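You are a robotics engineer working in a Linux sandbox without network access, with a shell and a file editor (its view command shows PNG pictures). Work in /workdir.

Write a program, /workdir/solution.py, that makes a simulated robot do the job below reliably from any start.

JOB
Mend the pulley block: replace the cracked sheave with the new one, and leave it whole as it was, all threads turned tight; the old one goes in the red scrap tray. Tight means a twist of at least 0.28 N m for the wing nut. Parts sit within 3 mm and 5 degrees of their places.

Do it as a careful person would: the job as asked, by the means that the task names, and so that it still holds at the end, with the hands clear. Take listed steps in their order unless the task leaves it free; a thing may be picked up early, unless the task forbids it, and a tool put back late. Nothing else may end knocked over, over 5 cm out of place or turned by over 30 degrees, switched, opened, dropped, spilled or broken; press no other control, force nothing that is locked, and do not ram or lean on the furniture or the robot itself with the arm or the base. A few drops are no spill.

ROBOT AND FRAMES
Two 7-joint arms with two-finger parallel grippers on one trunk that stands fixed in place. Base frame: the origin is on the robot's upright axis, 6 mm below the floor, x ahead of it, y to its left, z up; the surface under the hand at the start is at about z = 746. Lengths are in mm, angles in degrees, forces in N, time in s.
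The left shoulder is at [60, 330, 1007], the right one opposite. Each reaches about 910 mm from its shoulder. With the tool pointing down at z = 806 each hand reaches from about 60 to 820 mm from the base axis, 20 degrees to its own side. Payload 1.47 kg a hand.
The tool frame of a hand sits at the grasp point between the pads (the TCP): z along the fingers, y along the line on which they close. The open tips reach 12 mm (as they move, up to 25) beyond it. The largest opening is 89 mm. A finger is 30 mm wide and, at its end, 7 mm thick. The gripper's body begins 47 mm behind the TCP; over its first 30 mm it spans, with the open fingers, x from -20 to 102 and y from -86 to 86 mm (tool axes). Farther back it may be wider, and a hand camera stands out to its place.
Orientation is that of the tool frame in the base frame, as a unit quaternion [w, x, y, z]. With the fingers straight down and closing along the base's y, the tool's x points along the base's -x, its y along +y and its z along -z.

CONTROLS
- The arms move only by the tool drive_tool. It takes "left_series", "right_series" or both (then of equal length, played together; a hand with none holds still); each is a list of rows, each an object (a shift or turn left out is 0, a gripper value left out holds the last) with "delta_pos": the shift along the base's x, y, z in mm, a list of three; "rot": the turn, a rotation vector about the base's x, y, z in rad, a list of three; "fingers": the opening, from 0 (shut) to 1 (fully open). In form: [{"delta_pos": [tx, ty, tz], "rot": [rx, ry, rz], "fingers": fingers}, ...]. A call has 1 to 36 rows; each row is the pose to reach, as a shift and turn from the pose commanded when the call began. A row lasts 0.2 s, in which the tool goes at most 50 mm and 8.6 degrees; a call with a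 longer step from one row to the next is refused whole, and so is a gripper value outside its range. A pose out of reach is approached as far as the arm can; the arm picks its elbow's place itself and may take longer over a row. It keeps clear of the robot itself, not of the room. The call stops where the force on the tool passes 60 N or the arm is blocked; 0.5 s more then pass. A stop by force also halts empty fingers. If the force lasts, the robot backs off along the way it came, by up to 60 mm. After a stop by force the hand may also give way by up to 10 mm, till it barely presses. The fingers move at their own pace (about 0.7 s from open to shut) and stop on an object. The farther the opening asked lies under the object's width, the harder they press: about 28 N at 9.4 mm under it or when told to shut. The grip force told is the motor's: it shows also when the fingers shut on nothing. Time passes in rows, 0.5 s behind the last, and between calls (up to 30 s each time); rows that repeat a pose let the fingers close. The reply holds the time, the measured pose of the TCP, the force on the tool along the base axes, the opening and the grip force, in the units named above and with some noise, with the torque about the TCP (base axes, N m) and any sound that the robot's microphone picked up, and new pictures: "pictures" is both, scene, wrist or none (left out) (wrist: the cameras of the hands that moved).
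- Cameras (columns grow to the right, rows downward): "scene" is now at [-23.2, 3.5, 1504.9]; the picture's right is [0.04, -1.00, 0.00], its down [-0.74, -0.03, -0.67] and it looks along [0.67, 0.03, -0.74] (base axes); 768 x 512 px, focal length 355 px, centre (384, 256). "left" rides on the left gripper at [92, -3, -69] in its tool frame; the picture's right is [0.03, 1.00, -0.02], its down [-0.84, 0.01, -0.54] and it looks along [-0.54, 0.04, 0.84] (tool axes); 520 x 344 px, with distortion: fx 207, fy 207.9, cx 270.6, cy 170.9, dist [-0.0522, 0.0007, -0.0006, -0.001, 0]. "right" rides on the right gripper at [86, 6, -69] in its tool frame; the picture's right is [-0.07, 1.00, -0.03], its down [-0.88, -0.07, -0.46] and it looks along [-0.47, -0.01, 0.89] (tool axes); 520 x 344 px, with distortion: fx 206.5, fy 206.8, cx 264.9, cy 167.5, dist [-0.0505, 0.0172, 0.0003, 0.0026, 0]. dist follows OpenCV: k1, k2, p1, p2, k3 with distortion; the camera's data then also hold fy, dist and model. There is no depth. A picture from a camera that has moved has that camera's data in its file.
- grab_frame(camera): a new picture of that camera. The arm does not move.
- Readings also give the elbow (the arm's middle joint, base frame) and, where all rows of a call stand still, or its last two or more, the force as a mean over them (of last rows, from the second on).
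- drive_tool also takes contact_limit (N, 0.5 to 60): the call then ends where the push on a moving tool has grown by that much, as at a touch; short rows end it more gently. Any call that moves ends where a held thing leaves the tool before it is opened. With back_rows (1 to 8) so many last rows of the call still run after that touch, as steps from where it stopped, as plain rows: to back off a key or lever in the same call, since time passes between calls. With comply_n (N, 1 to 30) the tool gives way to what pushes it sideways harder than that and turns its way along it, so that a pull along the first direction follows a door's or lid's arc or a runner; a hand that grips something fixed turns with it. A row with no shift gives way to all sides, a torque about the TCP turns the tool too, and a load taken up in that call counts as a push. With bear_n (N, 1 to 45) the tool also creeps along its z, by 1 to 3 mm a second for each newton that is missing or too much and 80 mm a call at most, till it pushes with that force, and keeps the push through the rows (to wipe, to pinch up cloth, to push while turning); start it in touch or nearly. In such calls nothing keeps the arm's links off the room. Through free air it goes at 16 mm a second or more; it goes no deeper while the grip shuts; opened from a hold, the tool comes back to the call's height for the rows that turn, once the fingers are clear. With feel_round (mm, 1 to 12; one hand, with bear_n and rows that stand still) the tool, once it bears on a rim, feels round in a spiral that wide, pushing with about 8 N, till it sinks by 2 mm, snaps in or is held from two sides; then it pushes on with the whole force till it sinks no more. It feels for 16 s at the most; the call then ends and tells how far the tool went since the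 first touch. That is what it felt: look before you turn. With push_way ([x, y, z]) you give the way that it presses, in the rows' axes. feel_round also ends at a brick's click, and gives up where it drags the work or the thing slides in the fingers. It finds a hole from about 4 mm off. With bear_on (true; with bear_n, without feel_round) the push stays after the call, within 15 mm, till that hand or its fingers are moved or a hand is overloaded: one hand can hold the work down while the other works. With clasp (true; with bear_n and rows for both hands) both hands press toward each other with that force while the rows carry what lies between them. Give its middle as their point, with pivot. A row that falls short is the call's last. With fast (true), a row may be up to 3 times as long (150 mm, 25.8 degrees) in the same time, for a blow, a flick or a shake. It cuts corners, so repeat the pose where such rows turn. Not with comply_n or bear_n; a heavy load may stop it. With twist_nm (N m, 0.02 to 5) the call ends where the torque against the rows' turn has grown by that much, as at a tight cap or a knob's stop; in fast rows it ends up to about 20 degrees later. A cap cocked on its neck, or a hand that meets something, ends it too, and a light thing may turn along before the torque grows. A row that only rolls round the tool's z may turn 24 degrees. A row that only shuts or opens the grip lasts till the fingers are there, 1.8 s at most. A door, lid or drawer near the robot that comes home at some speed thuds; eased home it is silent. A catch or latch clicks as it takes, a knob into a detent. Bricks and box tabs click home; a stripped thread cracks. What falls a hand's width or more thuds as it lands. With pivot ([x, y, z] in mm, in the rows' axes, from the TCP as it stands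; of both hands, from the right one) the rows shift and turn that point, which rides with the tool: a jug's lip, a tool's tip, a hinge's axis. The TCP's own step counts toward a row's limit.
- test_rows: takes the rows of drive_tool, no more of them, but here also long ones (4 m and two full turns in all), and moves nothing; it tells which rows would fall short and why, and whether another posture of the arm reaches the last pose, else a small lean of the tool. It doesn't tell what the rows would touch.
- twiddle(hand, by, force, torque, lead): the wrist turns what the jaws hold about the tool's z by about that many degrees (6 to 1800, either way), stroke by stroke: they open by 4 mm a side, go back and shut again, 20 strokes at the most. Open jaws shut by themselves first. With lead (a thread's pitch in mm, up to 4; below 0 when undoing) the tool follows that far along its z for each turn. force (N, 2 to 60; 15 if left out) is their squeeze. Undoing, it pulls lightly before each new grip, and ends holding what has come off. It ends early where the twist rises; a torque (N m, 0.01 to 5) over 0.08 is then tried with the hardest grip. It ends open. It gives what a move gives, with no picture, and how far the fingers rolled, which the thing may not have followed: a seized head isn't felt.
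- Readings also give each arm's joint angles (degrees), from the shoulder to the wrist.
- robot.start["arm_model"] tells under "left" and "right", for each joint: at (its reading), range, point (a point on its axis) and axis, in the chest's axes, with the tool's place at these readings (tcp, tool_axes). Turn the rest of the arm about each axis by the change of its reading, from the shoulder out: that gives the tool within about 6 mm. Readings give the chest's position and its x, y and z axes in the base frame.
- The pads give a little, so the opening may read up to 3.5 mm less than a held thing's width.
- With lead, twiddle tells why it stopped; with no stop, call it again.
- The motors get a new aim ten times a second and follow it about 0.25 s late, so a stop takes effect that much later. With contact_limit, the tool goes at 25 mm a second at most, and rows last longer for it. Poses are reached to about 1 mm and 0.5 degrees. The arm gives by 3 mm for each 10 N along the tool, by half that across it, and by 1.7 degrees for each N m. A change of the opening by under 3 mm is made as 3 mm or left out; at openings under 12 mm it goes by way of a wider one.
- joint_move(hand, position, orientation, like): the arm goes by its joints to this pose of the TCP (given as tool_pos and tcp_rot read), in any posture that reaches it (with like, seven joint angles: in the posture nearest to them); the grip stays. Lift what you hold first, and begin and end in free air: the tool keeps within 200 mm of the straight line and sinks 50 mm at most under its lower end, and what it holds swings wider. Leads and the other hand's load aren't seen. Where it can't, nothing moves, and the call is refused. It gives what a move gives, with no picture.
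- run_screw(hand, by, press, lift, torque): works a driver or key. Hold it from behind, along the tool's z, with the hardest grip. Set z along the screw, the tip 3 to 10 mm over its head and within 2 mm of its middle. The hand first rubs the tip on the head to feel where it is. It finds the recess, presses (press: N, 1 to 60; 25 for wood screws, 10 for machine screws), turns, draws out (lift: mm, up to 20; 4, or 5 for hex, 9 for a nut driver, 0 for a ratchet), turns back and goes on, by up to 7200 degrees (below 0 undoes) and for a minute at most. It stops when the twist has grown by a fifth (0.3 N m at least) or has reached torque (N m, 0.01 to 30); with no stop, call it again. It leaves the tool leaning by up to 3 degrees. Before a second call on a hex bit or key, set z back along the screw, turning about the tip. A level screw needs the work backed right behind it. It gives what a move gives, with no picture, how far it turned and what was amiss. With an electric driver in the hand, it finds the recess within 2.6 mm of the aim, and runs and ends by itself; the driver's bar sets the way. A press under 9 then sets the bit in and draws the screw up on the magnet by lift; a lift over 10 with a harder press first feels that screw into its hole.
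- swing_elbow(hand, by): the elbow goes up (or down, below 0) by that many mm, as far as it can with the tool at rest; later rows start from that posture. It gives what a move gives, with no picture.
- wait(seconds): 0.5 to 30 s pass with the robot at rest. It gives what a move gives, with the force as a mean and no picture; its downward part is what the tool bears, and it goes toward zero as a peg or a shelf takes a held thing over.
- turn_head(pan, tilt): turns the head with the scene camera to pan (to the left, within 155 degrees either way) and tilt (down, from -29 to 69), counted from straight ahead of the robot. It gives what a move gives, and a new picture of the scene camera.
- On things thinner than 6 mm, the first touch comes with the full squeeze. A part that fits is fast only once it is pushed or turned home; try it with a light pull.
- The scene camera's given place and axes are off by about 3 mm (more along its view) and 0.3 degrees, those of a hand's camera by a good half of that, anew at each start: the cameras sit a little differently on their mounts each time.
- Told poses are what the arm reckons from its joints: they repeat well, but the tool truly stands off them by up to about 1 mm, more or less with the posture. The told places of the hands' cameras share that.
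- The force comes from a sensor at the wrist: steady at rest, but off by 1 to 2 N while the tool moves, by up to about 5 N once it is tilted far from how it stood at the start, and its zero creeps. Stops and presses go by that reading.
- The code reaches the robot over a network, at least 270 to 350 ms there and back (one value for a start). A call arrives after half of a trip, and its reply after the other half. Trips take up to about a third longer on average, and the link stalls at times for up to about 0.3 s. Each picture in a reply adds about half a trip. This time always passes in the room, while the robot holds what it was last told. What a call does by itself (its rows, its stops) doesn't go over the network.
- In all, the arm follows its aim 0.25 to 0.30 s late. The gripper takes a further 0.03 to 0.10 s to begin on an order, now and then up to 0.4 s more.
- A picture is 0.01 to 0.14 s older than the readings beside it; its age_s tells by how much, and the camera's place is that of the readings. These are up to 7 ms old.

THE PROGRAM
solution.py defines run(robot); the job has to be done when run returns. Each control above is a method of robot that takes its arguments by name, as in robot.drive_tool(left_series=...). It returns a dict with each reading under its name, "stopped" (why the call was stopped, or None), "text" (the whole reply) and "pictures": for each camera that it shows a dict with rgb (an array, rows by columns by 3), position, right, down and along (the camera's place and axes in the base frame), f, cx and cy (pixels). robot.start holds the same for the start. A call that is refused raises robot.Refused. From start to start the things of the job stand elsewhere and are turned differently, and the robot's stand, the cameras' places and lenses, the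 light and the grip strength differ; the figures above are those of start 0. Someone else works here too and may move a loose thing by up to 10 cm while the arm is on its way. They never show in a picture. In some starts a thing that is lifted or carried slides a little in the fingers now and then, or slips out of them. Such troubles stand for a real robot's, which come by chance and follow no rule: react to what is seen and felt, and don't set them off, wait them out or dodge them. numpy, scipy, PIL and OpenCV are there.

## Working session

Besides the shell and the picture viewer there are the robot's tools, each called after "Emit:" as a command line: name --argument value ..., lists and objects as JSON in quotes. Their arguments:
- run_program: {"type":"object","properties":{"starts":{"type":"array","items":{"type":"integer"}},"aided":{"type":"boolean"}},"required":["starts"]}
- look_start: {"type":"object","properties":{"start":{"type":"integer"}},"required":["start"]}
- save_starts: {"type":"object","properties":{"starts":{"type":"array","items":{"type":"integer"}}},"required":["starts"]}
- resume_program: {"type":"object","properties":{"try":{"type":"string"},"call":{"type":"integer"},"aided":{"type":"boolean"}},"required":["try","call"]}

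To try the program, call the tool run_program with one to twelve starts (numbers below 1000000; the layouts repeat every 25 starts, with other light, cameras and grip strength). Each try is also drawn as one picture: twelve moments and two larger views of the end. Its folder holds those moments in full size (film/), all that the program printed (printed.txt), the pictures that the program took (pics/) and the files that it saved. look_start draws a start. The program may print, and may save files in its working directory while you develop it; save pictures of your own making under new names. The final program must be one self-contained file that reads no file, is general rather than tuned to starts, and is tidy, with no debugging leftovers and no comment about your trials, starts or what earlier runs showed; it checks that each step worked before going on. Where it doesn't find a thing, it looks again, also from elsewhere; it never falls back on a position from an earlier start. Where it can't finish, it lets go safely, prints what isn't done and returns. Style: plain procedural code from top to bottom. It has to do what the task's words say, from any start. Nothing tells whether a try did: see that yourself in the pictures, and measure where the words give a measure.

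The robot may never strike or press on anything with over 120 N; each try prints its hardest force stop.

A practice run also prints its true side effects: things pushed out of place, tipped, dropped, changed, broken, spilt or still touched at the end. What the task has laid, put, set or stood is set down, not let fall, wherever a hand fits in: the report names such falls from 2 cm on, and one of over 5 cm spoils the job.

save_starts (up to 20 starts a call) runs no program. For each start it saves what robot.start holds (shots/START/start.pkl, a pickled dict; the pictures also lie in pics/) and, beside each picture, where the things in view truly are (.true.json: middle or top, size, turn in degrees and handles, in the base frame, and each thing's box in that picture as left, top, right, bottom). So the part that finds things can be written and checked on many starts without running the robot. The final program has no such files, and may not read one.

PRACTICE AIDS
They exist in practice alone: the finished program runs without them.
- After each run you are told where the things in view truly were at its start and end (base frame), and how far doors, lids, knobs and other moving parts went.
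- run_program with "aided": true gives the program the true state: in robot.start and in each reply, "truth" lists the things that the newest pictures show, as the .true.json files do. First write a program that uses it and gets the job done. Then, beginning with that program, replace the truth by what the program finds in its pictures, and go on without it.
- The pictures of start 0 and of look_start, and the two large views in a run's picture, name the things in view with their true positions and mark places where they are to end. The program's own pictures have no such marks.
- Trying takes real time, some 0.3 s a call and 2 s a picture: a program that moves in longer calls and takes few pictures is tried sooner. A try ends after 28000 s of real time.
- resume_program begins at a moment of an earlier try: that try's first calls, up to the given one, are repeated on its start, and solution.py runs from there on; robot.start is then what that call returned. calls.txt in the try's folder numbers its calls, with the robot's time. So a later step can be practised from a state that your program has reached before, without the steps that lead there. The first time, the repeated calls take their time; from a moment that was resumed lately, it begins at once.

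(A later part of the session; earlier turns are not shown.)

```bash
cd /workdir && cat src/c_see.py src/d_map.py
```

```text
# ---------------------------------------------------------------- pictures

def make_view(picture, mount=np.zeros(6)):
    """A picture prepared for matching, with its camera corrected by mount (shift and turn in the camera's axes)."""
    left, _, right = np.linalg.svd(np.array([picture['right'], picture['down'], picture['along']], float))
    rgb = cv2.GaussianBlur(picture['rgb'].astype(np.float32), (0, 0), 0.7)
    tones = np.sqrt(rgb + 10)
    tones = np.dstack([tones.mean(2), 1.5 * (tones[..., 0] - tones[..., 1]), tones[..., 1] - tones[..., 2]])
    view = {'rgb': rgb, 'warmth': np.log((rgb[..., 0] + 6) / (0.6 * rgb[..., 1] + 0.4 * rgb[..., 2] + 6)),
            'slopes': [cv2.Scharr(tones, -1, 1, 0) / 32, cv2.Scharr(tones, -1, 0, 1) / 32],
            'place': np.array(picture['position'], float), 'axes': left @ right,
            'focus': np.array([picture['f'], picture.get('fy', picture['f'])]),
            'centre': np.array([picture['cx'], picture['cy']]), 'lens': picture.get('dist', np.zeros(5)), 'hiders': []}
    return remounted(view, mount)


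def remounted(view, mount):
    return dict(view, place=view['place'] + mount[:3] @ view['axes'], axes=turn(*mount[3:]) @ view['axes'])


def project(view, points):
    """Pixels of base-frame points; far outside the picture for points that the camera cannot see."""
    ahead = (points - view['place']) @ view['axes'].T
    x, y = np.moveaxis(np.clip(ahead[..., :2] / np.maximum(ahead[..., 2:], 1e-3), -9, 9), -1, 0)
    k1, k2, p1, p2, k3 = view['lens']
    r2 = np.minimum(x * x + y * y, 3.5)
    radial = 1 + r2 * (k1 + r2 * (k2 + r2 * k3))
    bent = [x * radial + 2 * p1 * x * y + p2 * (r2 + 2 * x * x), y * radial + p1 * (r2 + 2 * y * y) + 2 * p2 * x * y]
    return np.stack(bent, -1) * view['focus'] + view['centre']


def sample(image, pixels):
    """Values of an image on a two-dimensional array of pixels."""
    return cv2.remap(image, pixels.astype(np.float32), None, cv2.INTER_LINEAR, borderMode=cv2.BORDER_REPLICATE)


def in_picture(view, pixels):
    return np.all((pixels > 3) & (pixels < np.array(view['rgb'].shape[1::-1]) - 4), -1)


def hidden(points, eye, shape):
    """Which points have one of the shape's bodies between them and the eye."""
    result = np.zeros(len(points), bool)
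    for part in shape:
        normals, offsets = part['planes'][:, :3], part['planes'][:, 3] + 0.3
        here, there = points @ normals.T + offsets, normals @ eye + offsets
        crossing = here / (here - there + 1e-9)
        enters = np.where(here > there, crossing, 0).max(1)
        result |= np.maximum(enters, 0) < np.where(here < there, crossing, 1).min(1)
    return result


def visible_edges(view, shape, pose):
    """Outlines and creases that the camera should see: points on the shape, pixels, normals, lengths in pixels."""
    points, runs, first, second = np.vstack([part['edges'] for part in shape]).transpose(1, 0, 2)
    eye = within(view['place'], pose)
    first_faces, second_faces = (np.sum((eye - points) * normal, 1) > 0 for normal in (first, second))
    shown = (first_faces != second_faces) | (first_faces & (np.sum(first * second, 1) < 0.3))
    points, runs = points[shown], runs[shown]
    pixels = project(view, placed(points, pose))
    shown = in_picture(view, pixels) & ~hidden(points, eye, shape)
    for other, at in view['hiders']:
        shown &= ~hidden(within(placed(points, pose), at), within(view['place'], at), other)
    points, pixels = points[shown], pixels[shown]
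    runs = project(view, placed(points + runs[shown], pose)) - pixels
    lengths = np.linalg.norm(runs, axis=1) + 1e-9
    return points, pixels, runs[:, ::-1] * [1, -1] / lengths[:, None], lengths


def edge_strength(view, pixels, normals, steps):
    """From 0 to 1, how clearly an edge of the expected direction runs at these steps along each normal."""
    where = pixels[:, None] + steps[None, :, None] * normals[:, None]
    dx, dy = (sample(slope, where) for slope in view['slopes'])
    nx, ny = normals[:, 0, None, None], normals[:, 1, None, None]
    across, along = np.linalg.norm(dx * nx + dy * ny, axis=2), np.linalg.norm(dy * nx - dx * ny, axis=2)
    clear = np.maximum(across - 1.5 * along, 0)
    return across, clear / (clear + 0.12)


def fit(views, shape, pose, spread, mount_spread=np.zeros(6), widths=(4, 3, 2, 1.5, 1, 1, 1)):
    """Pull the shape's edges onto those in the pictures. The spreads say how far the pose and the camera's mount
    may be off. Gives the pose, the mount's correction, and from 0 to 1 how well the edges are matched."""
    scale, change, match = np.concatenate([spread, mount_spread]), np.zeros(12), 0.0
    free = np.flatnonzero(scale)
    for width in widths:
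        steps = np.arange(-2 * width - 0.5, 2 * width + 0.6, 0.25)
        normal, pull = np.eye(len(free)), -change[free] / scale[free]
        matched = total = 0.0
        for view in views:
            seen = remounted(view, change[6:])
            points, pixels, normals, lengths = visible_edges(seen, shape, pose + change[:6])
            if len(points) < 10:
                continue
            across, strength = edge_strength(seen, pixels, normals, steps)
            across = cv2.GaussianBlur(across, (9, 1), 2)
            crest = (across >= np.roll(across, 1, 1)) & (across > np.roll(across, -1, 1))
            merit = strength * crest * np.exp(-0.5 * (steps / width) ** 2)
            weights = merit.max(1) ** 2 * lengths / 4
            nudges = change + 0.01 * np.eye(12)[free]
            slopes = np.array([np.sum((project(remounted(view, n[6:]), placed(points, pose + n[:6])) - pixels) * normals, 1)
                               for n in nudges]) * scale[free, None] / 0.01
            normal += (slopes * weights) @ slopes.T
            pull += (slopes * weights) @ steps[merit.argmax(1)]
            matched, total = matched + merit.max(1) @ lengths, total + lengths.sum()
        change[free] += np.linalg.solve(normal, pull) * scale[free]
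        match = matched / max(total, 1e-9)
    return pose + change[:6], change[6:], match


def paint(image, outlines, value=1):
    """Fill the convex hull of each set of pixels."""
    for pixels in outlines:
        cv2.fillConvexPoly(image, cv2.convexHull(np.round(pixels * 8).astype(np.int32)), value, cv2.LINE_8, 3)
    return image


def silhouette(view, things):
    """Mask of the picture that these shapes at these poses cover."""
    return paint(np.zeros(view['warmth'].shape, np.float32),
                 [project(view, placed(part['corners'], pose)) for shape, pose in things for part in shape])


def level_grid(centre, cells, cell):
    """Points of a level square grid, with x along its columns and y along its rows."""
    steps = np.arange(-cells, cells + 1) * cell
    return np.dstack([*np.meshgrid(steps, steps), np.zeros((len(steps),) * 2)]) + centre


def search(view, shape, near, radius, yaws, contrast=0.35, count=4):
    """Likely poses of a shape that is warmer in colour than its surroundings, each with its score from 0 to 1."""
    corners = corners_of(shape)
    centre = near[:3] + UP * corners[:, 2].max() / 2
    eye = view['place'] - centre
    cell = max(np.abs(corners).max() / 40, radius / 200, 1.0)
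    cells = math.ceil(2.5 * np.abs(corners).max() / cell)
    grid = level_grid(centre, math.ceil(radius / cell) + cells, cell)
    pixels = project(view, grid)
    covered = cv2.dilate(silhouette(view, view['hiders']), np.ones((3, 3)))
    known = in_picture(view, pixels) & (sample(covered, pixels) < 0.5)
    if not known.any():
        return []
    warmth = sample(view['warmth'], pixels)
    signs = known * (np.clip((warmth - np.percentile(warmth[known], 25)) / contrast, 0, 1) - 0.5).astype(np.float32)
    scores = []
    for yaw in yaws:
        spatial = [placed(part['corners'], make_pose(near[:3] - centre, yaw)) for part in shape]
        flat = [(eye + (points - eye) * eye[2] / (eye[2] - points[:, 2:]))[:, :2] / cell + cells for points in spatial]
        inside = paint(np.zeros((2 * cells + 1,) * 2, np.float32), flat)
        around = cv2.dilate(inside, cv2.getStructuringElement(cv2.MORPH_ELLIPSE, (11, 11))) - inside
        scores.append(cv2.filter2D(signs, -1, inside / inside.sum() - around / around.sum()))
    best, best_yaw = np.max(scores, 0), np.asarray(yaws)[np.argmax(scores, 0)]
    best[np.linalg.norm(grid - centre, axis=2) > radius] = -1
    found = []
    while len(found) < count and best.max() > 0.2:
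        at = np.unravel_index(best.argmax(), best.shape)
        found.append((make_pose([*grid[at][:2], near[2]], best_yaw[at]), float(best[at])))
        best[np.linalg.norm(grid - grid[at], axis=2) < 30] = -1
    return found


# ---------------------------------------------------------------- map of the table

MAP_CENTRE = np.array([620.0, 0.0])
MAP_CELL = 2
MAP_CELLS = 300


def map_cells(points):
    return (np.asarray(points)[..., :2] - MAP_CENTRE) / MAP_CELL + MAP_CELLS


def read_map(image, points):
    columns, rows = np.moveaxis(np.clip(np.round(map_cells(points)), 0, 2 * MAP_CELLS).astype(int), -1, 0)
    return image[rows, columns]


def disc(radius):
    return cv2.getStructuringElement(cv2.MORPH_ELLIPSE, (2 * round(radius / MAP_CELL) + 1,) * 2)


def things(but=None):
    """Shapes and poses of all that is known to lie on the table."""
    lying = [part for name, part in parts.items() if name != but and part['where'] not in ('hand', 'lost')]
    return [(JIG + HOOK_CHEEK + HOOK, room['block'])] + [(part['rest']['shape'], part['pose']) for part in lying]


def map_table(view):
    """Note where the scene view shows bare table, and where other things stand on it."""
    pixels = project(view, level_grid([*MAP_CENTRE, room['block'][2]], MAP_CELLS, MAP_CELL))
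    warmth = sample(cv2.medianBlur(view['warmth'], 5), pixels)
    known = sample(cv2.dilate(silhouette(view, things()), np.ones((9, 9))), pixels) > 0.5
    table = (warmth < np.percentile(warmth, 30) + 0.2) & in_picture(view, pixels)
    _, labels, sizes, _ = cv2.connectedComponentsWithStats(cv2.morphologyEx(table.astype(np.uint8), cv2.MORPH_OPEN, disc(10)))
    top = paint(np.zeros(table.shape, np.uint8), [np.argwhere(labels == 1 + sizes[1:, 4].argmax())[:, ::-1]])
    others = cv2.morphologyEx(top * ~table * ~known, cv2.MORPH_OPEN, disc(28))
    room['others'], room['bare'] = others, top * (others == 0)


def height_map(but=None):
    """Height of the highest thing over each cell; things that are no part of the job count as tall."""
    image = room['block'][2] + 150 * room['others'].astype(np.float32)
    bodies = [placed(part['corners'], pose) for shape, pose in things(but) for part in shape]
    for corners in sorted(bodies, key=lambda corners: corners[:, 2].max()):
        paint(image, [map_cells(corners)], corners[:, 2].max())
    return image


def headroom(heights, points, pose):
    """How far these points, which ride with the pose, stay above the map."""
    points = placed(points, pose)
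    return float(np.min(points[:, 2] - read_map(heights, points)))


def roomiest(poses, costs, points, but=None):
    """The pose with the best balance of room around the points and low cost, and whether it is clear at all."""
    heights = height_map(but)
    margins = [cv2.dilate(heights, disc(margin)) for margin in (2, 6, 12, 20)]
    overlaps = np.array([[max(0.0, -headroom(image, points, pose)) for image in margins] for pose in poses])
    best = int(np.argmin((overlaps > 0) @ [400, 200, 80, 30] + overlaps[:, 0] * 10 + costs))
    return poses[best], overlaps[best, 0] == 0
```

```bash
cd /workdir && cat src/e_arms.py src/f_find.py
```

```text
# ---------------------------------------------------------------- arms

def measured_pose(hand):
    w, x, y, z = readings[hand + '_tcp_rot']
    axes = Rotation.from_quat([x, y, z, w]).as_matrix() @ FINGERS_DOWN
    return pose_of(readings[hand + '_tool_pos'], axes, SIDE[hand] * (readings[hand + '_joint angles'][6] + 160))


def spare_reach(hand, pose):
    """How much farther the arm could stretch at this pose."""
    axis = axes_of(pose)[:, 2]
    wrist = pose[:3] + 247 * axis - SHOULDER[hand]
    along = wrist @ axis
    return 648.8 - math.hypot(np.linalg.norm(wrist - along * axis) - 76, along)


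def nearer_hand(point):
    return max(SIDE, key=lambda hand: spare_reach(hand, make_pose(point[:3])))


def reaching(hand, pose, rise=0):
    """The pose, leaned about the finger pads as much as the arm needs to reach it and to rise from it."""
    pads = shifted(pose, -18 * UP)
    outward = pose[:2] - SHOULDER[hand][:2]
    hinge = np.array([0, 0, 0, 0, outward[1], -outward[0]]) / np.linalg.norm(outward)
    for angle in np.arange(0, 45, 0.25):
        leaned = shifted(pads + angle * hinge, 18 * UP)
        if spare_reach(hand, raised(leaned, rise)) > 3:
            break
    return leaned


def middle_yaw(hand, point):
    """The yaw at the middle of the wrist's range over this point; it turns about 135 degrees either way."""
    x, y = point[:2] - SHOULDER[hand][:2]
    return math.degrees(math.atan2(y, x)) + 158 * SIDE[hand]


def line(start, end, gap, step=45, roll=22.5):
    """Waypoints (pose and opening) from one pose to another, each within a row's limits of the last."""
    change = end - start
    degrees = roll if np.abs(np.delete(change, 3)).max() < 2 else 7.5
    count = max(1, math.ceil(max(np.linalg.norm(change[:3]) / step, np.linalg.norm(change[3:]) / degrees) - 1e-6))
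    return [(start + change * (i + 1) / count, gap) for i in range(count)]


def play(robot, hand, way, **options):
    """Drive a hand through waypoints. Tells whether a stop asked for in the options ended it; any other is a setback."""
    for first in range(0, len(way), 36):
        chunk, back = way[first:first + 36], axes_of(aims[hand]).T
        rows = [{'delta_pos': (pose[:3] - aims[hand][:3]).tolist(), 'fingers': min(1.0, gap / OPEN),
                 'rot': Rotation.from_matrix(axes_of(pose) @ back).as_rotvec().tolist()} for pose, gap in chunk]
        reply = robot.drive_tool(**{hand + '_series': rows}, **options)
        readings.update(reply)
        aims[hand], gaps[hand] = chunk[-1]
        stop, short = reply['stopped'] or '', 'out of reach' in reply['text']
        if stop or short:
            aims[hand] = measured_pose(hand)
        if hand in held and ('left the tool' in stop or reply[hand + '_finger_gap'] < 0.5 * held[hand]['width']):
            release(hand, 'lost')
            raise Setback('it slipped out of the fingers')
        if short:
            raise Setback(f'the {hand} arm fell short')
        if stop and not options:
            raise Setback(f'the {hand} arm was stopped: {stop}')
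        if stop:
            return True
    return False


def move(robot, hand, pose, gap=None, step=45, **options):
    return play(robot, hand, line(aims[hand], pose, gaps[hand] if gap is None else gap, step), **options)


def set_gap(robot, hand, gap):
    move(robot, hand, aims[hand], gap)


def lower(robot, hand, z, limit=6, step=3):
    """Go straight down to this height, or to a touch; tells whether there was one."""
    return move(robot, hand, raised(aims[hand], z - aims[hand][2]), step=step, contact_limit=limit)


def weigh(robot, hand, rise=0):
    """The downward pull on the hand after it has risen this far."""
    top = raised(aims[hand], rise)
    play(robot, hand, line(aims[hand], top, gaps[hand], 8) + [(top, gaps[hand])] * 3)
    return -readings[hand + '_force'][2]


def hand_points(hand, gap):
    if hand in held:
        return np.vstack([gripper_points(max(gap, held[hand]['width'])), held[hand]['points']])
    return gripper_points(gap)


def travel(robot, hand, goal, gap=None):
    """Go to a pose: straight up, across just high enough to clear what is on the map, and straight down."""
    gap = gaps[hand] if gap is None else gap
    start = aims[hand]
    route = [start] + [pose for pose, _ in line(start, goal, gap, 20, 8)]
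    points, heights = hand_points(hand, gap), cv2.dilate(height_map(), disc(16))
    needed = np.array([pose[2] + 6 - headroom(heights, points, reaching(hand, pose)) for pose in route])
    needed = np.maximum(needed, min(start[2], goal[2]))
    needed[[0, -1]] = np.maximum(needed[[0, -1]], [start[2], goal[2]])
    needed = np.minimum(np.maximum.accumulate(needed), np.maximum.accumulate(needed[::-1])[::-1])
    order = np.arange(len(route))
    levels = np.max(needed - 25 * np.abs(order[:, None] - order), 1)
    way, last = [], start
    for i, pose in enumerate([raised(pose, z - pose[2]) for pose, z in zip(route, levels)] + [goal]):
        pose = reaching(hand, pose)
        if np.abs(pose - last).max() > 0.05 or i == len(route):
            way, last = way + line(last, pose, gap if i else gaps[hand]), pose
    play(robot, hand, way)


def go_home(robot, hand):
    """Take a hand to its own side, out of the other arm's way and out of the scene camera's view."""
    home = make_pose([340, 480 * SIDE[hand], 1000], 90 * SIDE[hand])
    if np.abs(aims[hand] - home).max() > 5:
        (travel if 'others' in room else move)(robot, hand, home, OPEN)


def hold(hand, name):
    """Note that the hand has taken this part."""
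    part = parts[name]
    held[hand] = {'name': name, 'grasp': aims[hand], 'width': part['rest']['width'], 'yaw': part['pose'][3] - aims[hand][3],
                  'points': within(placed(points_on(part['rest']['shape']), part['pose']), aims[hand]),
                  'foot': within(part['pose'][:3], aims[hand])}
    part['where'] = 'hand'


def release(hand, where):
    """Note that the hand's part has left it here."""
    load = held.pop(hand)
    x, y, z = placed(load['foot'], aims[hand])
    z = z if where in ('block', 'tray') else room['block'][2]
    parts[load['name']].update(where=where, pose=make_pose([x, y, z], aims[hand][3] + load['yaw']))


def look(robot, camera):
    view = make_view(robot.grab_frame(camera=camera)['pictures'][camera], mounts.get(camera, np.zeros(6)))
    if camera in SIDE:
        view['hiders'] = [(gripper_shape(readings[camera + '_finger_gap']), measured_pose(camera))]
    if camera in held:
        view['hiders'].append(([body(held[camera]['points'])], measured_pose(camera)))
    return dict(view, camera=camera)


# ---------------------------------------------------------------- finding things

def best_fit(view, shape, guesses, spread):
    """Of some scored guesses, the fitted pose that agrees best with the view, and its merit from 0 to 1."""
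    fits = [(fit([view], shape, guess, spread), score) for guess, score in guesses]
    return max([(pose, match * score) for (pose, _, match), score in fits], key=lambda f: f[1], default=(None, 0.0))


def find_block(robot):
    """The block's rough pose, with the hook at its negative end, and the scene view that shows it."""
    for pan, tilt in ((0, 50), (20, 45), (-20, 45), (0, 60)):
        view = dict(make_view(robot.turn_head(pan=pan, tilt=tilt)['pictures']['scene']), camera='scene')
        guesses = search(view, WHOLE_BLOCK, make_pose([*MAP_CENTRE, 742]), 450, np.arange(-180, 0, 6))
        pose, merit = best_fit(view, WHOLE_BLOCK, guesses, [8, 8, 0, 6, 0, 0])
        if merit > 0.17:
            view['hiders'] = [(WHOLE_BLOCK, pose)]
            hook = [sum(score for _, score in search(view, HOOK, pose, 12, [pose[3] + end], count=1)) for end in (0, 180)]
            return pose + [0, 0, 0, 180 * np.argmax(hook), 0, 0], dict(view, hiders=[])
    raise Setback('the pulley block was not found')


def sight_block(view, rough):
    """The block's pose in one close view; its height is only known roughly."""
    guesses = [guess for height in (-12, -6, 0, 6, 12)
               for guess in search(view, WHOLE_BLOCK, raised(rough, height), 45, rough[3] + np.arange(-8, 9, 2), count=1)]
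    return best_fit(view, WHOLE_BLOCK, guesses, [5, 5, 5, 3, 0, 0])


def measure_block(robot, hand):
    """Measure the block and the hand camera's mount together: three views round the block, and a touch on its top."""
    rough = room['block']
    corner = max(([15 * end, 19 * side, LEVELS['nut']] for end in ENDS for side in ENDS),
                 key=lambda point: spare_reach(hand, make_pose(placed(point, rough))))
    over = placed(corner, rough) + 95 * UP
    views = []
    for roll in (-90, 0, 90):
        move(robot, hand, reaching(hand, make_pose(over, middle_yaw(hand, over) + roll * SIDE[hand])), OPEN)
        views.append(look(robot, hand))
    sightings = np.array([sight_block(view, rough)[0] for view in views])
    starts = [sightings[[0, 2]].mean(0), np.median(sightings, 0)]
    pose, mount, match = max((fit(views, WHOLE_BLOCK, start, [5, 5, 5, 3, 0, 0], [2, 2, 3, 0.2, 0.2, 0.2],
                                  (6, 5, 4, 4, 3, 3, 2, 2, 1.5, 1, 1, 1)) for start in starts), key=lambda f: f[2])
    if match < 0.4:
        raise Setback('the pulley block could not be measured')
    top = placed(corner, pose)
    probe = reaching(hand, make_pose(top + finger_reach(0) * UP, nearest_yaw(pose[3], middle_yaw(hand, top))), 20)
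    move(robot, hand, reaching(hand, raised(probe, 60)), 0)
    move(robot, hand, raised(probe, 14))
    touched = lower(robot, hand, probe[2] - 12, limit=3, step=1)
    error = placed(corners_of(gripper_shape(0)), measured_pose(hand))[:, 2].min() - top[2]
    move(robot, hand, reaching(hand, raised(probe, 60)))
    if not touched or error > 10:
        raise Setback('the top of the block was not felt where it was seen')
    mount[:3] += np.mean([view['axes'] @ UP for view in views], 0) * error
    blocks[hand], mounts[hand] = raised(pose, error), mount


def seat_pose(name, camera=None):
    return shifted(blocks.get(camera, room['block']), parts[name]['seat'])


def block_hand(name):
    """The hand that works at this part's seat."""
    return max(blocks, key=lambda hand: spare_reach(hand, make_pose(seat_pose(name)[:3])))


def tone(view, points):
    return float(np.median(sample(view['warmth'], project(view, points)[None])))


def sheave_tone(view, pose):
    """Warmth of a sheave's face; the cracked one is dark grey, sound ones have the colour of wood."""
    return tone(view, placed([(x, y, 16) for radius in (14, 20) for x, y in circle(radius)], pose))


def spot_on_block(view, name):
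    """The part's pose on its stud or on the axle, and how well the view agrees."""
    part, seat = parts[name], seat_pose(name, view['camera'])
    shape = RESTS[part['kind']][0]['shape']
    if part['kind'] == 'nut':
        guesses = [seat + [0, 0, height, yaw, 0, 0] for height in (0, 4, 8) for yaw in range(-90, 90, 15)]
        spread = [0.5, 0.5, 2, 10, 0, 0]
    else:
        guesses, spread = [seat], [1, 1, 1, 0, 0, 0]
    return max((fit([view], shape, guess, spread, widths=(2, 1.5, 1, 1))[::2] for guess in guesses), key=lambda f: f[1])


def spot(view, name, near, radius):
    """Look for a part in a view, and note where and how it lies. Tells whether it was seen."""
    part = parts[name]
    view = dict(view, hiders=view['hiders'] + things(name))
    table = blocks.get(view['camera'], room['block'])[2]
    upright = RESTS[part['kind']][0]
    if view['camera'] in SIDE and part['seat'] is not None and part['where'] in ('block', 'lost'):
        pose, match = spot_on_block(view, name)
        if match > (0.3 if part['where'] == 'block' else 0.45):
            part.update(where='block', rest=upright, pose=pose)
            return True
    found = []
    for way in RESTS[part['kind']]:
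        yaws = np.arange(0, max(way['period'], 1), 10)
        for guess, score in search(view, way['shape'], make_pose([*near[:2], table]), radius, yaws, way['contrast']):
            pose, _, match = fit([view], way['shape'], guess, way['spread'])
            if match > 0.38 and match * score > 0.2:
                found.append((match * score - np.linalg.norm(pose[:2] - near[:2]) / 2000, way, pose))
    if found:
        _, way, pose = max(found, key=lambda f: f[0])
        pose[3] = nearest_yaw(pose[3], part['pose'][3], way['period'] or 360)
        part.update(where='table', rest=way, pose=pose)
    return bool(found)


def look_down(robot, hand, point, height, roll=-70):
    """A view of a point on the table from this height."""
    go_home(robot, OTHER[hand])
    travel(robot, hand, make_pose([*point[:2], room['block'][2] + height], middle_yaw(hand, point) + roll * SIDE[hand]), OPEN)
    return look(robot, hand)


def hunt(robot, name):
    """Find a lost part: from above its last place, then with the scene camera, then from all round the block."""
    last = parts[name]['pose']
    hand = min(SIDE, key=lambda hand: np.linalg.norm(aims[hand][:2] - last[:2]))
    if any(spot(look_down(robot, hand, last, 170, roll), name, last, 200) for roll in (-70, 70)):
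        return
    go_home(robot, hand)
    if spot(look(robot, 'scene'), name, MAP_CENTRE, 560):
        return
    for point in placed([(x, y, 0) for x in (-130, 130) for y in (-130, 60)], room['block']):
        if any(spot(look_down(robot, nearer_hand(point), point, 200, roll), name, point, 250) for roll in (-70, 30)):
            return
    raise Setback('it was not found')


def survey(robot):
    """Find and measure the block, find the tray and the new sheave, and map the table."""
    for hand in SIDE:
        go_home(robot, hand)
    room['block'], scene = find_block(robot)
    needed = {nearer_hand(placed([end * STUD_X, 0, 0], room['block'])) for end in ENDS}
    for hand in sorted(needed, key=lambda hand: spare_reach(hand, room['block'])):
        go_home(robot, OTHER[hand])
        mounts.pop(hand, None)
        measure_block(robot, hand)
        room['block'] = blocks[hand]
    seats = {'hook-end nut': ('nut', [-STUD_X, 0, LEVELS['nut']]), 'tail-end nut': ('nut', [STUD_X, 0, LEVELS['nut']])}
    seats.update({name: (name if name in RESTS else 'sheave', [0, 0, z]) for name, z in LEVELS.items() if name != 'nut'})
    for name, (kind, seat) in seats.items():
        parts[name] = {'kind': kind, 'seat': seat, 'where': 'block', 'rest': RESTS[kind][0], 'pose': shifted(room['block'], seat)}
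    for name, kind in (('tray', 'tray'), ('new sheave', 'sheave')):
        parts[name] = {'kind': kind, 'seat': None, 'where': 'lost', 'rest': RESTS[kind][0], 'pose': room['block']}
        spot(scene, name, MAP_CENTRE, 560)
    map_table(scene)
    for name in ('tray', 'new sheave'):
        if parts[name]['where'] == 'lost':
            hunt(robot, name)
```

```bash
cd /workdir && cat src/g_handle.py src/h_nuts.py
```

```text
# ---------------------------------------------------------------- picking up and setting down

def grasp_pose(name, at, yaw, tip=0):
    """Hand pose for taking a part that lies at this pose, tipped by that angle about the line on which it closes."""
    way = parts[name]['rest']
    tips = at[:3] + UP * (way['tips'] + 15 * abs(math.sin(math.radians(tip))))
    return shifted(pose_of(tips, turn(z=yaw) @ turn(y=tip), yaw), finger_reach(way['width']) * UP)


def approach_gap(name):
    return max(parts[name]['rest']['width'] + 18, 30)


def seat_grasp(hand, name):
    """Hand pose for holding a part in its seat, leaned if need be so that it can go straight up from there."""
    seat = seat_pose(name, hand)
    yaw = nearest_yaw(seat[3], middle_yaw(hand, seat) - 30 * SIDE[hand])
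    return reaching(hand, grasp_pose(name, seat, yaw), ABOVE_STUDS - parts[name]['seat'][2])


def usable_yaws(hand, point, yaw, period):
    middle = middle_yaw(hand, point)
    return [y for y in nearest_yaw(yaw, middle, period) + period * np.arange(-20, 21) if abs(y - middle) < 125]


def lean_of(pose):
    return float(np.linalg.norm(pose[4:]))


def plan_grasp(hand, name):
    part = parts[name]
    if part['where'] == 'block':
        return seat_grasp(hand, name)
    at, way = part['pose'], part['rest']
    points = gripper_points(approach_gap(name))
    points[:, 2] -= finger_reach(way['width']) - finger_reach(approach_gap(name))
    if not way['upright']:
        poses = [grasp_pose(name, at, yaw, -25) for yaw in usable_yaws(hand, at, at[3], way['period'])]
        poses = [pose for pose in poses if spare_reach(hand, raised(pose, 60)) > 10]
        if poses:
            pose, clear = roomiest(poses, 0, points, name)
            if clear:
                return pose
    yaws = usable_yaws(hand, at, at[3], 180 if way['period'] else 10)
    poses = [reaching(hand, grasp_pose(name, at, yaw), 60) for yaw in yaws]
    return roomiest(poses, [abs(yaw - 90 * SIDE[hand]) / 10 for yaw in yaws], points, name)[0]


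def locate(robot, name, wanted):
    """Bring a hand over a part, the wanted one if it reaches, and see exactly how the part lies."""
    part = parts[name]
    for _ in range(4):
        if part['where'] == 'lost':
            hunt(robot, name)
        before = dict(part)
        if part['where'] == 'block':
            hand = block_hand(name)
        else:
            hand = wanted if spare_reach(wanted, make_pose(part['pose'][:3] + 100 * UP)) > 5 else nearer_hand(part['pose'])
        go_home(robot, OTHER[hand])
        rise = max(ABOVE_STUDS - part['seat'][2], 35) if part['where'] == 'block' else 50
        travel(robot, hand, raised(plan_grasp(hand, name), rise), OPEN)
        view = look(robot, hand)
        if not spot(view, name, part['pose'], 130):
            part['where'] = 'lost'
        elif (part['where'] == before['where'] and part['rest'] is before['rest']
              and np.linalg.norm(part['pose'][:2] - before['pose'][:2]) < 12):
            return hand, view
    raise Setback('it could not be seen clearly')


def close_on(robot, hand, name):
    set_gap(robot, hand, 0)
    if abs(readings[hand + '_finger_gap'] - parts[name]['rest']['width']) > 3:
        raise Setback('the fingers did not close on it')


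def pick_up(robot, hand, name):
    """Take a part that the hand has just seen, and lift it clear."""
    part, grasp = parts[name], plan_grasp(hand, name)
    rise = ABOVE_STUDS - part['seat'][2] if part['where'] == 'block' else ABOVE_PARTS
    travel(robot, hand, raised(grasp, max(rise, 50)), approach_gap(name))
    tare = -readings[hand + '_force'][2]
    if lower(robot, hand, grasp[2], step=5):
        if aims[hand][2] > grasp[2] + 3:
            raise Setback('the fingers met something on the way down')
        move(robot, hand, raised(aims[hand], 2))
    close_on(robot, hand, name)
    hold(hand, name)
    if weigh(robot, hand, 8) - tare > 3 or weigh(robot, hand, rise - 8) - tare > 3:
        lower(robot, hand, grasp[2], limit=10)
        release(hand, 'lost')
        raise Setback('it is caught on something')


def level_pose(hand, point, yaw, tip=0):
    """Hand pose that rests the held part on a point as it lay when it was taken, or tipped by that angle."""
    load = held[hand]
    axes = turn(z=yaw - load['grasp'][3]) @ axes_of(load['grasp']) @ turn(y=tip)
    points = load['points'] @ axes.T
    offset = np.append((points.min(0) + points.max(0))[:2] / 2, (hand_points(hand, 0) @ axes.T)[:, 2].min())
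    return pose_of(point - offset, axes, yaw)


def free_spot(hand, wanted):
    """Hand pose for setting the held part down on bare table, near the block and where the wanted hand reaches it.
    A part that has fallen over is stood up there, or else turned so that this can be done next."""
    load, table = held[hand], room['block'][2]
    upright = parts[load['name']]['rest']['upright']
    standing_up = not upright and within(load['grasp'][:3] + UP, load['grasp'])[0] > 0.4
    heights = height_map()
    taken = ((heights > table + 1) | (room['bare'] == 0)).astype(np.uint8)
    clearance = cv2.distanceTransform(1 - taken, cv2.DIST_L2, 5) * MAP_CELL
    heights, points = cv2.dilate(heights, disc(22)), hand_points(hand, OPEN)
    others = np.array([part['pose'][:2] for part in parts.values() if part['where'] == 'table']).reshape(-1, 2)
    options = []
    for point in level_grid([520, 0, table], 26, 20).reshape(-1, 3):
        if point[0] < 380 or read_map(clearance, point) < 45 or spare_reach(wanted, make_pose(point + 100 * UP)) < 20:
            continue
        middle = middle_yaw(hand, point)
        if standing_up:
            pose = level_pose(hand, point, middle + 22 * SIDE[hand], 78)
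        elif upright:
            pose = level_pose(hand, point, np.clip(aims[hand][3], middle - 110, middle + 110))
        else:
            pose = level_pose(hand, point, nearest_yaw(middle + 70 * SIDE[hand] - load['yaw'], middle, 360))
        spare = spare_reach(hand, raised(pose, 60))
        if not 15 < spare < 330 or headroom(heights, points, raised(pose, 4)) < 0:
            continue
        margin = read_map(clearance, placed(load['points'], pose)).min()
        route = np.linspace(room['block'][:2], point[:2], 12)
        crossed = np.sum(np.linalg.norm(route[:, None] - others, axis=2).min(0) < 70)
        cost = np.linalg.norm(route[-1] - route[0]) + 100 * crossed + 15 * max(0, (60 if upright else 110) - margin)
        if not upright and not standing_up:
            cost += 10 * max(0, 160 - spare)
        options.append((cost, pose))
    if not options:
        raise Setback('there is no free place on the table')
    return min(options, key=lambda option: option[0])[1], standing_up


def set_down(robot, hand, pose, where):
    """Lower the held part from above this pose until it rests, and let it go."""
    if not lower(robot, hand, pose[2] - 12, limit=5):
        raise Setback('it met no surface')
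    if aims[hand][2] > pose[2] + 14:
        raise Setback('it came down on something else')
    gap = held[hand]['width'] + 12
    release(hand, where)
    set_gap(robot, hand, gap)
    move(robot, hand, reaching(hand, raised(aims[hand], 45)), step=15)


def park(robot, hand, wanted):
    part = parts[held[hand]['name']]
    pose, standing_up = free_spot(hand, wanted)
    travel(robot, hand, raised(pose, ABOVE_PARTS))
    set_down(robot, hand, pose, 'table')
    if standing_up:
        part['rest'] = RESTS[part['kind']][0]


def tray_pose(hand):
    """Hand pose that rests the held sheave in the middle of the tray, with room to open the fingers."""
    floor = parts['tray']['pose'][:3] + 3.5 * UP
    poses = []
    for yaw in usable_yaws(hand, floor, 0, 10):
        pose = reaching(hand, level_pose(hand, floor, yaw), 60)
        poses.append(raised(pose, floor[2] + 0.5 - placed(hand_points(hand, 0), pose)[:, 2].min()))
    costs = [abs(pose[3] - aims[hand][3]) / 20 + 100 * abs(axes_of(pose)[2, 1]) for pose in poses]
    return roomiest(poses, costs, hand_points(hand, held[hand]['width'] + 12))[0]


def lay_in_tray(robot, hand, name):
    tray = parts['tray']
    for _ in range(4):
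        before = tray['pose']
        travel(robot, hand, raised(tray_pose(hand), 70))
        if not (spot(look(robot, hand), 'tray', before, 150) or spot(look(robot, 'scene'), 'tray', before, 150)):
            tray['where'] = 'lost'
            break
        if np.linalg.norm(tray['pose'][:2] - before[:2]) < 20:
            pose = tray_pose(hand)
            travel(robot, hand, raised(pose, 40))
            set_down(robot, hand, pose, 'tray')
            return
    raise Setback('the tray is not where it was')


def check_tray(robot, hand, name):
    """Make sure that the sheave which the hand has just let go lies inside the tray."""
    move(robot, hand, reaching(hand, raised(aims[hand], 25)), OPEN)
    view = look(robot, hand)
    laid_at = parts[name]['pose']
    guesses = [(make_pose([x, y, room['block'][2] + 3.5]), 1) for x, y in circle(6, *laid_at[:2], 6) + [laid_at[:2]]]
    pose, match = best_fit(view, SHEAVE, guesses, [4, 4, 1, 0, 0, 0])
    spot(view, 'tray', parts['tray']['pose'], 150)
    if match < 0.3 or np.any(np.abs(within(pose[:3], parts['tray']['pose'])[:2]) > [36, 26]):
        parts[name]['where'] = 'lost'
        raise Setback('it does not lie in the tray')


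def slide_on(robot, hand, name):
    """Lower the held sheave or cheek over the axle into its seat."""
    pose = seat_grasp(hand, name)
    top = raised(pose, ABOVE_STUDS - parts[name]['seat'][2])
    travel(robot, hand, top)
    lower(robot, hand, pose[2] - 4)
    if aims[hand][2] > pose[2] + 2.5:
        play(robot, hand, [(aims[hand], 0)] * 3, bear_n=10, feel_round=5)
        aims[hand] = measured_pose(hand)
        lower(robot, hand, pose[2] - 4, limit=8)
    if aims[hand][2] > pose[2] + 5:
        move(robot, hand, raised(aims[hand], top[2] + 5 - aims[hand][2]), step=8)
        raise Setback('it did not go down over the axle')
    gap = held[hand]['width'] + 14
    release(hand, 'block')
    set_gap(robot, hand, gap)
    move(robot, hand, top, step=20)


# ---------------------------------------------------------------- wing nuts

def nut_pose(hand, name, height, yaw):
    """Hand pose for turning a nut that stands this high above the top cheek."""
    pose = raised(seat_grasp(hand, name), height)
    pose[3] = yaw
    return pose


def straddle_nut(robot, hand, name, first_yaw):
    """Put the open fingers round the wings of a nut on its stud, at a yaw within half a turn after first_yaw."""
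    height = float(np.clip(parts[name]['pose'][2] - seat_pose(name, hand)[2], 0, 8))
    pose = nut_pose(hand, name, height, first_yaw + (parts[name]['pose'][3] - first_yaw) % 180)
    travel(robot, hand, raised(pose, 25), NUT_FREE)
    move(robot, hand, raised(pose, 12))
    if lower(robot, hand, pose[2]):
        raise Setback('the fingers met something on the way down')
    return height


def regrip(robot, hand, pose, gap):
    """Let go of the wings, roll back to this pose, and close on them again."""
    play(robot, hand, [(aims[hand], gaps[hand]), (aims[hand], NUT_FREE)] + line(aims[hand], pose, NUT_FREE) + [(pose, gap)])


def on_thread(robot, hand, tare):
    """Pull lightly on the gripped nut; if the thread holds it, go back and tell so."""
    start = aims[hand]
    if weigh(robot, hand, 4) - tare > 2.2 or weigh(robot, hand, 4) - tare > 2:
        move(robot, hand, start, step=4)
        return True
    return False


def unscrew(robot, hand, name):
    """Undo a nut by half turns, and lift it off its stud."""
    middle = middle_yaw(hand, seat_pose(name))
    height = straddle_nut(robot, hand, name, middle - 110)
    tare = weigh(robot, hand)
    set_gap(robot, hand, NUT_SLOT)
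    for _ in range(22):
        height = min(height + PITCH * (middle + 90 - aims[hand][3]) / 360, 9)
        move(robot, hand, nut_pose(hand, name, height, middle + 90))
        if gaps[hand] == 0:
            if readings[hand + '_finger_gap'] < 2:
                raise Setback('the fingers did not close on it')
            if not on_thread(robot, hand, tare):
                parts[name]['pose'] = make_pose(seat_pose(name, hand)[:3] + (height + 8) * UP, aims[hand][3])
                hold(hand, name)
                return
        regrip(robot, hand, nut_pose(hand, name, height, middle - 90), 0 if height > 7.3 else NUT_SLOT)
    raise Setback('it did not come off its stud')


def start_nut(robot, hand, name):
    """Set the held nut on its stud and turn it until the thread holds it."""
    middle = middle_yaw(hand, seat_pose(name))
    pose = nut_pose(hand, name, 7.5, middle + 90)
    travel(robot, hand, raised(pose, 14))
    tare = weigh(robot, hand)
    move(robot, hand, raised(pose, 11))
    lower(robot, hand, pose[2] - 4, limit=7, step=1)
    if aims[hand][2] > pose[2] + 2:
        play(robot, hand, [(aims[hand], 0)] * 3, bear_n=8, feel_round=4)
        aims[hand] = measured_pose(hand)
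    if abs(aims[hand][2] - pose[2]) > 3 or np.linalg.norm(aims[hand][:2] - pose[:2]) > 2.5:
        move(robot, hand, raised(aims[hand], 10), step=4)
        raise Setback('it did not settle on its stud')
    load = held[hand]
    for stroke in range(4):
        move(robot, hand, nut_pose(hand, name, 6, aims[hand][3]))
        move(robot, hand, nut_pose(hand, name, 5.5, middle - 90))
        if stroke and on_thread(robot, hand, tare):
            release(hand, 'block')
            return
        if stroke:
            break
        release(hand, 'block')
        regrip(robot, hand, nut_pose(hand, name, 7, middle + 90), 0)
        held[hand], parts[name]['where'] = load, 'hand'
    raise Setback('its thread did not take')


def tighten(robot, hand, name, height):
    """Run the nut between the fingers down by half turns, and ease it up to the full twist."""
    middle = middle_yaw(hand, seat_pose(name))
    for _ in range(20):
        yaw = aims[hand][3] + 180 * (aims[hand][3] < middle - 70)
        regrip(robot, hand, nut_pose(hand, name, height, yaw), NUT_FREE)
        tare = readings[hand + '_torque'][2]
        set_gap(robot, hand, NUT_SLOT)
        height = max(height - PITCH * (yaw - middle + 90) / 360, 0)
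        for _ in range(30):
            twist, yaw = readings[hand + '_torque'][2] - tare, aims[hand][3]
            if twist >= TIGHT:
                set_gap(robot, hand, NUT_FREE)
                parts[name]['twist'] = twist
                return
            if twist > 0.12 and yaw > middle - 120:
                pose = nut_pose(hand, name, height, yaw - np.clip((TIGHT + 0.03 - twist) / 0.025, 2, 8))
                play(robot, hand, [(pose, NUT_SLOT)] * 3)
            elif yaw > middle - 88:
                end = nut_pose(hand, name, height, middle - 90)
                play(robot, hand, line(aims[hand], end, NUT_SLOT, roll=7), twist_nm=0.15)
            else:
                break
    raise Setback('it did not come tight')
```

```bash
cd /workdir && cat src/i_job.py src/dev_wrap.py dev.py
```

```text
# ---------------------------------------------------------------- the job

def free_hands(robot):
    """Set down what is held, open the fingers and draw them up."""
    for hand in SIDE:
        if hand in held:
            park(robot, hand, hand)
        elif 'block' in room and aims[hand][2] < room['block'][2] + 150:
            set_gap(robot, hand, min(OPEN, max(NUT_FREE, readings[hand + '_finger_gap'] + 12)))
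            move(robot, hand, reaching(hand, raised(aims[hand], room['block'][2] + 160 - aims[hand][2])), step=15)


def persist(robot, what, step, *arguments, tries=10):
    """Repeat a step until it reports that its goal is reached, freeing the hands after each setback."""
    tangled = False
    for _ in range(tries):
        try:
            if tangled:
                free_hands(robot)
            tangled = False
            if step(robot, *arguments):
                return
        except (Setback, robot.Refused) as trouble:
            print(f'{what}: {trouble}')
            tangled = True
    raise Setback(f'gave up on: {what}')


def advance(robot, name, goal):
    """Look at a part and take it one step toward the table, the tray or the block. Tells whether it is there."""
    part = parts[name]
    if goal == 'tray' and parts['tray']['where'] == 'lost':
        hunt(robot, 'tray')
    wanted = nearer_hand(parts['tray']['pose']) if goal == 'tray' else block_hand(name)
    hand, _ = locate(robot, name, wanted)
    on_stud = part['kind'] == 'nut' and part['where'] == 'block'
    height = part['pose'][2] - seat_pose(name, hand)[2]
    if part['where'] == goal == 'table' and part['rest']['upright'] and part.get('parked'):
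        return True
    if part['where'] == goal == 'block':
        if on_stud and 'twist' not in part:
            tighten(robot, hand, name, straddle_nut(robot, hand, name, middle_yaw(hand, part['pose']) - 70))
            return False
        if height < 2.5:
            return True
    part.pop('twist', None)
    part['parked'] = False
    (unscrew if on_stud else pick_up)(robot, hand, name)
    square = part['rest']['upright'] and (goal == 'tray' or lean_of(held[hand]['grasp']) < 1)
    if goal == 'table' or hand != wanted or not square:
        park(robot, hand, wanted if part['rest']['upright'] else hand)
        part['parked'] = True
    elif goal == 'tray':
        lay_in_tray(robot, hand, name)
        check_tray(robot, hand, name)
        return True
    elif part['kind'] == 'nut':
        start_nut(robot, hand, name)
        tighten(robot, hand, name, 6.5)
    else:
        slide_on(robot, hand, name)
    return False


def bring(robot, name, goal):
    persist(robot, f'{name} to the {goal}', advance, name, goal)


def inspect(robot, name):
    """See whether the uncovered sheave is the cracked one, by its colour beside that of the wooden spacers."""
    _, view = locate(robot, name, block_hand(name))
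    wood = [(end * x, y, 18) for end in ENDS for x in (44, 50, 64) for y in (-16, -10, 10, 16)]
    pose = parts[name]['pose']
    parts[name]['cracked'] = sheave_tone(view, pose) < tone(view, placed(wood, pose)) - 0.3
    return True


def mend(robot):
    persist(robot, 'finding the things', lambda robot: survey(robot) or True, tries=3)
    taken_off = []
    for name in ('hook-end nut', 'tail-end nut', 'top cheek', 'upper sheave', 'middle cheek', 'lower sheave'):
        if name == 'upper sheave':
            persist(robot, 'looking at the upper sheave', inspect, name, tries=3)
        if name == 'lower sheave' or parts[name].get('cracked'):
            bring(robot, name, 'tray')
            parts['new sheave']['seat'], parts[name]['seat'] = parts[name]['seat'], None
            break
        bring(robot, name, 'table')
        taken_off.append(name)
    for name in ['new sheave'] + taken_off[::-1]:
        bring(robot, name, 'block')


def run(robot):
    for record in (readings, held, mounts, blocks, room, parts):
        record.clear()
    readings.update(robot.start)
    for hand in SIDE:
        aims[hand], gaps[hand] = measured_pose(hand), OPEN
    try:
        mend(robot)
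        twists = ' and '.join(f"{part['twist']:.2f}" for part in parts.values() if 'twist' in part)
        print(f'The block is mended, its nuts are tight at {twists} N m, and the cracked sheave is in the scrap tray.')
    except Setback as trouble:
        places = ', '.join(f"{name}: {part['where']}" for name, part in parts.items() if name != 'tray')
        print(f'The block is not mended; {trouble}. {places}')
    try:
        free_hands(robot)
        for hand in SIDE:
            go_home(robot, hand)
    except (Setback, robot.Refused) as trouble:
        print(f'The hands could not be drawn clear: {trouble}')


# ---- development wrapper
import builtins, pickle, traceback, time, sys
_N = {'pic': 0, 'call': 0, 'truth': None}
def _log(*a):
    with open('log.txt', 'a') as f: builtins.print(*a, file=f)
def print(*a):
    builtins.print(f"[{_N['call']}]", *a); _log('PRINT', *a)
def _f(v, k=1): return ' '.join(f'{x:.{k}f}' for x in v)
class _Robot:
    def __init__(s, r): s.r = r; s.start = r.start; s.Refused = r.Refused
    def __getattr__(s, n):
        def call(**k):
            r = getattr(s.r, n)(**k); _N['call'] += 1
            who = '<'.join(f.name for f in traceback.extract_stack()[-2:-6:-1] if f.name not in ('play', 'persist', 'bring', 'mend', 'advance'))
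            if n == 'drive_tool':
                h = 'left' if 'left_series' in k else 'right'; readings.update(r)
                ex = [l[:150] for l in r['text'].split('\n') if not l.startswith(('left', 'right', 'chest', 'head', 'time')) or 'reach' in l]
                ex = [e.split('; the commanded')[0].replace('the force on the tool changed by as much as was asked', 'TOUCH') for e in ex]
                _log(f"{_N['call']} {h[0]} {who} n{len(k[h + '_series'])} [{_f(measured_pose(h))}] g{r[h + '_finger_gap']}/{r[h + '_gripper_force']:.0f} F[{_f(r[h + '_force'])}] Tz{r[h + '_torque'][2]:.2f}", *ex)
            for cam, pic in (r.get('pictures') or {}).items():
                _N['truth'] = r.get('truth')
                st = {n: dict(p, rest=[w is p['rest'] for w in RESTS[p['kind']]].index(True)) for n, p in parts.items()}
                pickle.dump({'pic': pic, 'cam': cam, 'S': {k: v for k, v in readings.items() if k not in ('pictures', 'truth')}, 'truth': r.get('truth'),
                             'state': dict(parts=st, held=held, mounts=mounts, blocks=blocks, aims=aims, gaps=gaps, room={'block': room.get('block')})}, open(f"p{_N['call']:03d}.pkl", 'wb'))
                _log(f"{_N['call']} PIC {cam} {who}")
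            return r
        return call
_spot = spot
def spot(view, name, near, radius):
    t = time.process_time(); ok = _spot(view, name, near, radius); p = parts[name]
    T = [x for x in _N['truth'] or [] if 'centre' in x and x['name'].split()[-1] == name.split()[-1]]
    x = min(T, key=lambda x: np.linalg.norm(np.array([*x['centre'][:2], x['foot_top_z'][0]]) - p['pose'][:3])) if T else None
    _log('   SPOT', name, ok, p['where'], [w is p['rest'] for w in RESTS[p['kind']]].index(True), f"[{_f(p['pose'])}]", f'{time.process_time() - t:.1f}s', x and (x['name'], x['centre'][:2], x['foot_top_z'][0], x['yaw'], x['tilt']))
    return ok
_sob = spot_on_block
def spot_on_block(view, name):
    r = _sob(view, name); _log('   SEAT', name, _f(r[0] - seat_pose(name, view['camera'])), round(r[1], 2)); return r
_mb = measure_block
def measure_block(robot, hand):
    _log('   ROUGH', _f(room['block'])); _mb(robot, hand); _log('   BLOCK', hand, _f(blocks[hand], 2), '|', _f(mounts[hand], 2))
_mt = map_table
def map_table(view):
    _mt(view); pickle.dump(room, open('room.pkl', 'wb'))
_bring = bring
def bring(robot, name, goal):
    _log('== BRING', name, goal); _bring(robot, name, goal)
_run = run
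def run(robot):
    _run(_Robot(robot))
import pickle, glob, os, sys
for f in sorted(glob.glob('/workdir/src/[a-z]_*.py')): exec(compile(open(f).read(), f, 'exec'))
from vis import sheet
np.set_printoptions(precision=2, suppress=True, linewidth=200)
def load(f):
    d = pickle.load(open(f, 'rb')); v = make_view(d['pic']); d['view'] = v
    if d['cam'] != 'scene':
        h = d['cam']; w, x, y, z = d['S'][h + '_tcp_rot']
        d['hand'] = pose_of(d['S'][h + '_tool_pos'], Rotation.from_quat([x, y, z, w]).as_matrix() @ FINGERS_DOWN)
        v['hiders'] = [(gripper_shape(d['S'][h + '_finger_gap'])[:4], d['hand'])]
    v['raw'] = d['pic']['rgb']
    return d
def moved(shape, off): return [body(p['corners'] + off) for p in shape]
def overlay(v, items, s=3, box=None, at=None, half=60):
    im = cv2.resize(np.ascontiguousarray(v.get('raw', v['rgb'].astype(np.uint8))[..., ::-1]), None, fx=s, fy=s, interpolation=cv2.INTER_CUBIC)
    for shape, pose, *col in items:
        _, px, n, l = visible_edges(v, shape, pose)
        for p in px: cv2.circle(im, tuple(int(round(x * 16)) for x in (p + .5) * s - .5), 14, col[0] if col else (255, 0, 255), -1, cv2.LINE_AA, 4)
    if at is not None:
        c = (project(v, np.array(at[:3])) * s).astype(int); h = half * s
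        im = cv2.copyMakeBorder(im, h, h, h, h, 0); c = np.clip(c, 0, np.array(im.shape[1::-1]) - 2 * h)
        return im[c[1]:c[1] + 2 * h, c[0]:c[0] + 2 * h].copy()
    return im if box is None else im[box[1] * s:box[3] * s, box[0] * s:box[2] * s].copy()
def tpose(t): return make_pose([*t['centre'][:2], t['foot_top_z'][0]], t['yaw'])
def label(im, s): cv2.putText(im, s, (3, 14), 0, 0.45, (255, 255, 255), 1, cv2.LINE_AA); return im
```

```bash
cd /workdir && ls shots | sort -n | tr '\n' ' '; echo; ls runs/010_start0; ls -t *.py | head -20; cat $(ls -t t*.py | head -1)
```

```text
0 1 2 3 4 5 6 7 8 9 10 11 12 13 14 15 16 17 18 19 20 21 22 23 24 25 26 51 1001 77778 500003 
01_wing_onstud.pkl
02_wing_lifted.pkl
03_wing_carried.pkl
04_wing_parked.pkl
05_wing_onstud.pkl
06_wing_lifted.pkl
07_wing_carried.pkl
08_wing_parked.pkl
09_top_hover.pkl
10_top_around.pkl
11_top_gripped.pkl
12_top_lifted.pkl
13_top_carried.pkl
14_top_parked.pkl
15_sheave_hover.pkl
16_sheave_around.pkl
17_sheave_gripped.pkl
18_sheave_lifted.pkl
19_sheave_carried.pkl
20_sheave_parked.pkl
21_middle_hover.pkl
22_middle_around.pkl
23_middle_gripped.pkl
24_middle_lifted.pkl
25_middle_carried.pkl
26_middle_parked.pkl
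27_cracked_hover.pkl
28_cracked_around.pkl
29_cracked_gripped.pkl
30_cracked_lifted.pkl
31_cracked_carried.pkl
32_cracked_parked.pkl
33_cracked_hover.pkl
34_cracked_hover.pkl
35_cracked_around.pkl
36_cracked_gripped.pkl
37_cracked_lifted.pkl
38_cracked_carried.pkl
39_cracked_parked.pkl
40_new_hover.pkl
41_new_around.pkl
42_new_gripped.pkl
43_new_lifted.pkl
44_new_carried.pkl
45_new_parked.pkl
46_new_hover.pkl
47_new_around.pkl
48_new_gripped.pkl
49_new_lifted.pkl
50_new_over.pkl
51_new_down.pkl
52_new_seated.pkl
53_middle_hover.pkl
54_middle_around.pkl
55_middle_gripped.pkl
56_middle_lifted.pkl
calls.txt
film
film.png
log.txt
pics
printed.txt
scene.pkl
scene2.pkl
scene3.pkl
solution.py
solution.py
final.py
dev.py
lib1.py
vis.py
lib0.py
kin.pyls: cannot access 't*.py': No such file or directory
```

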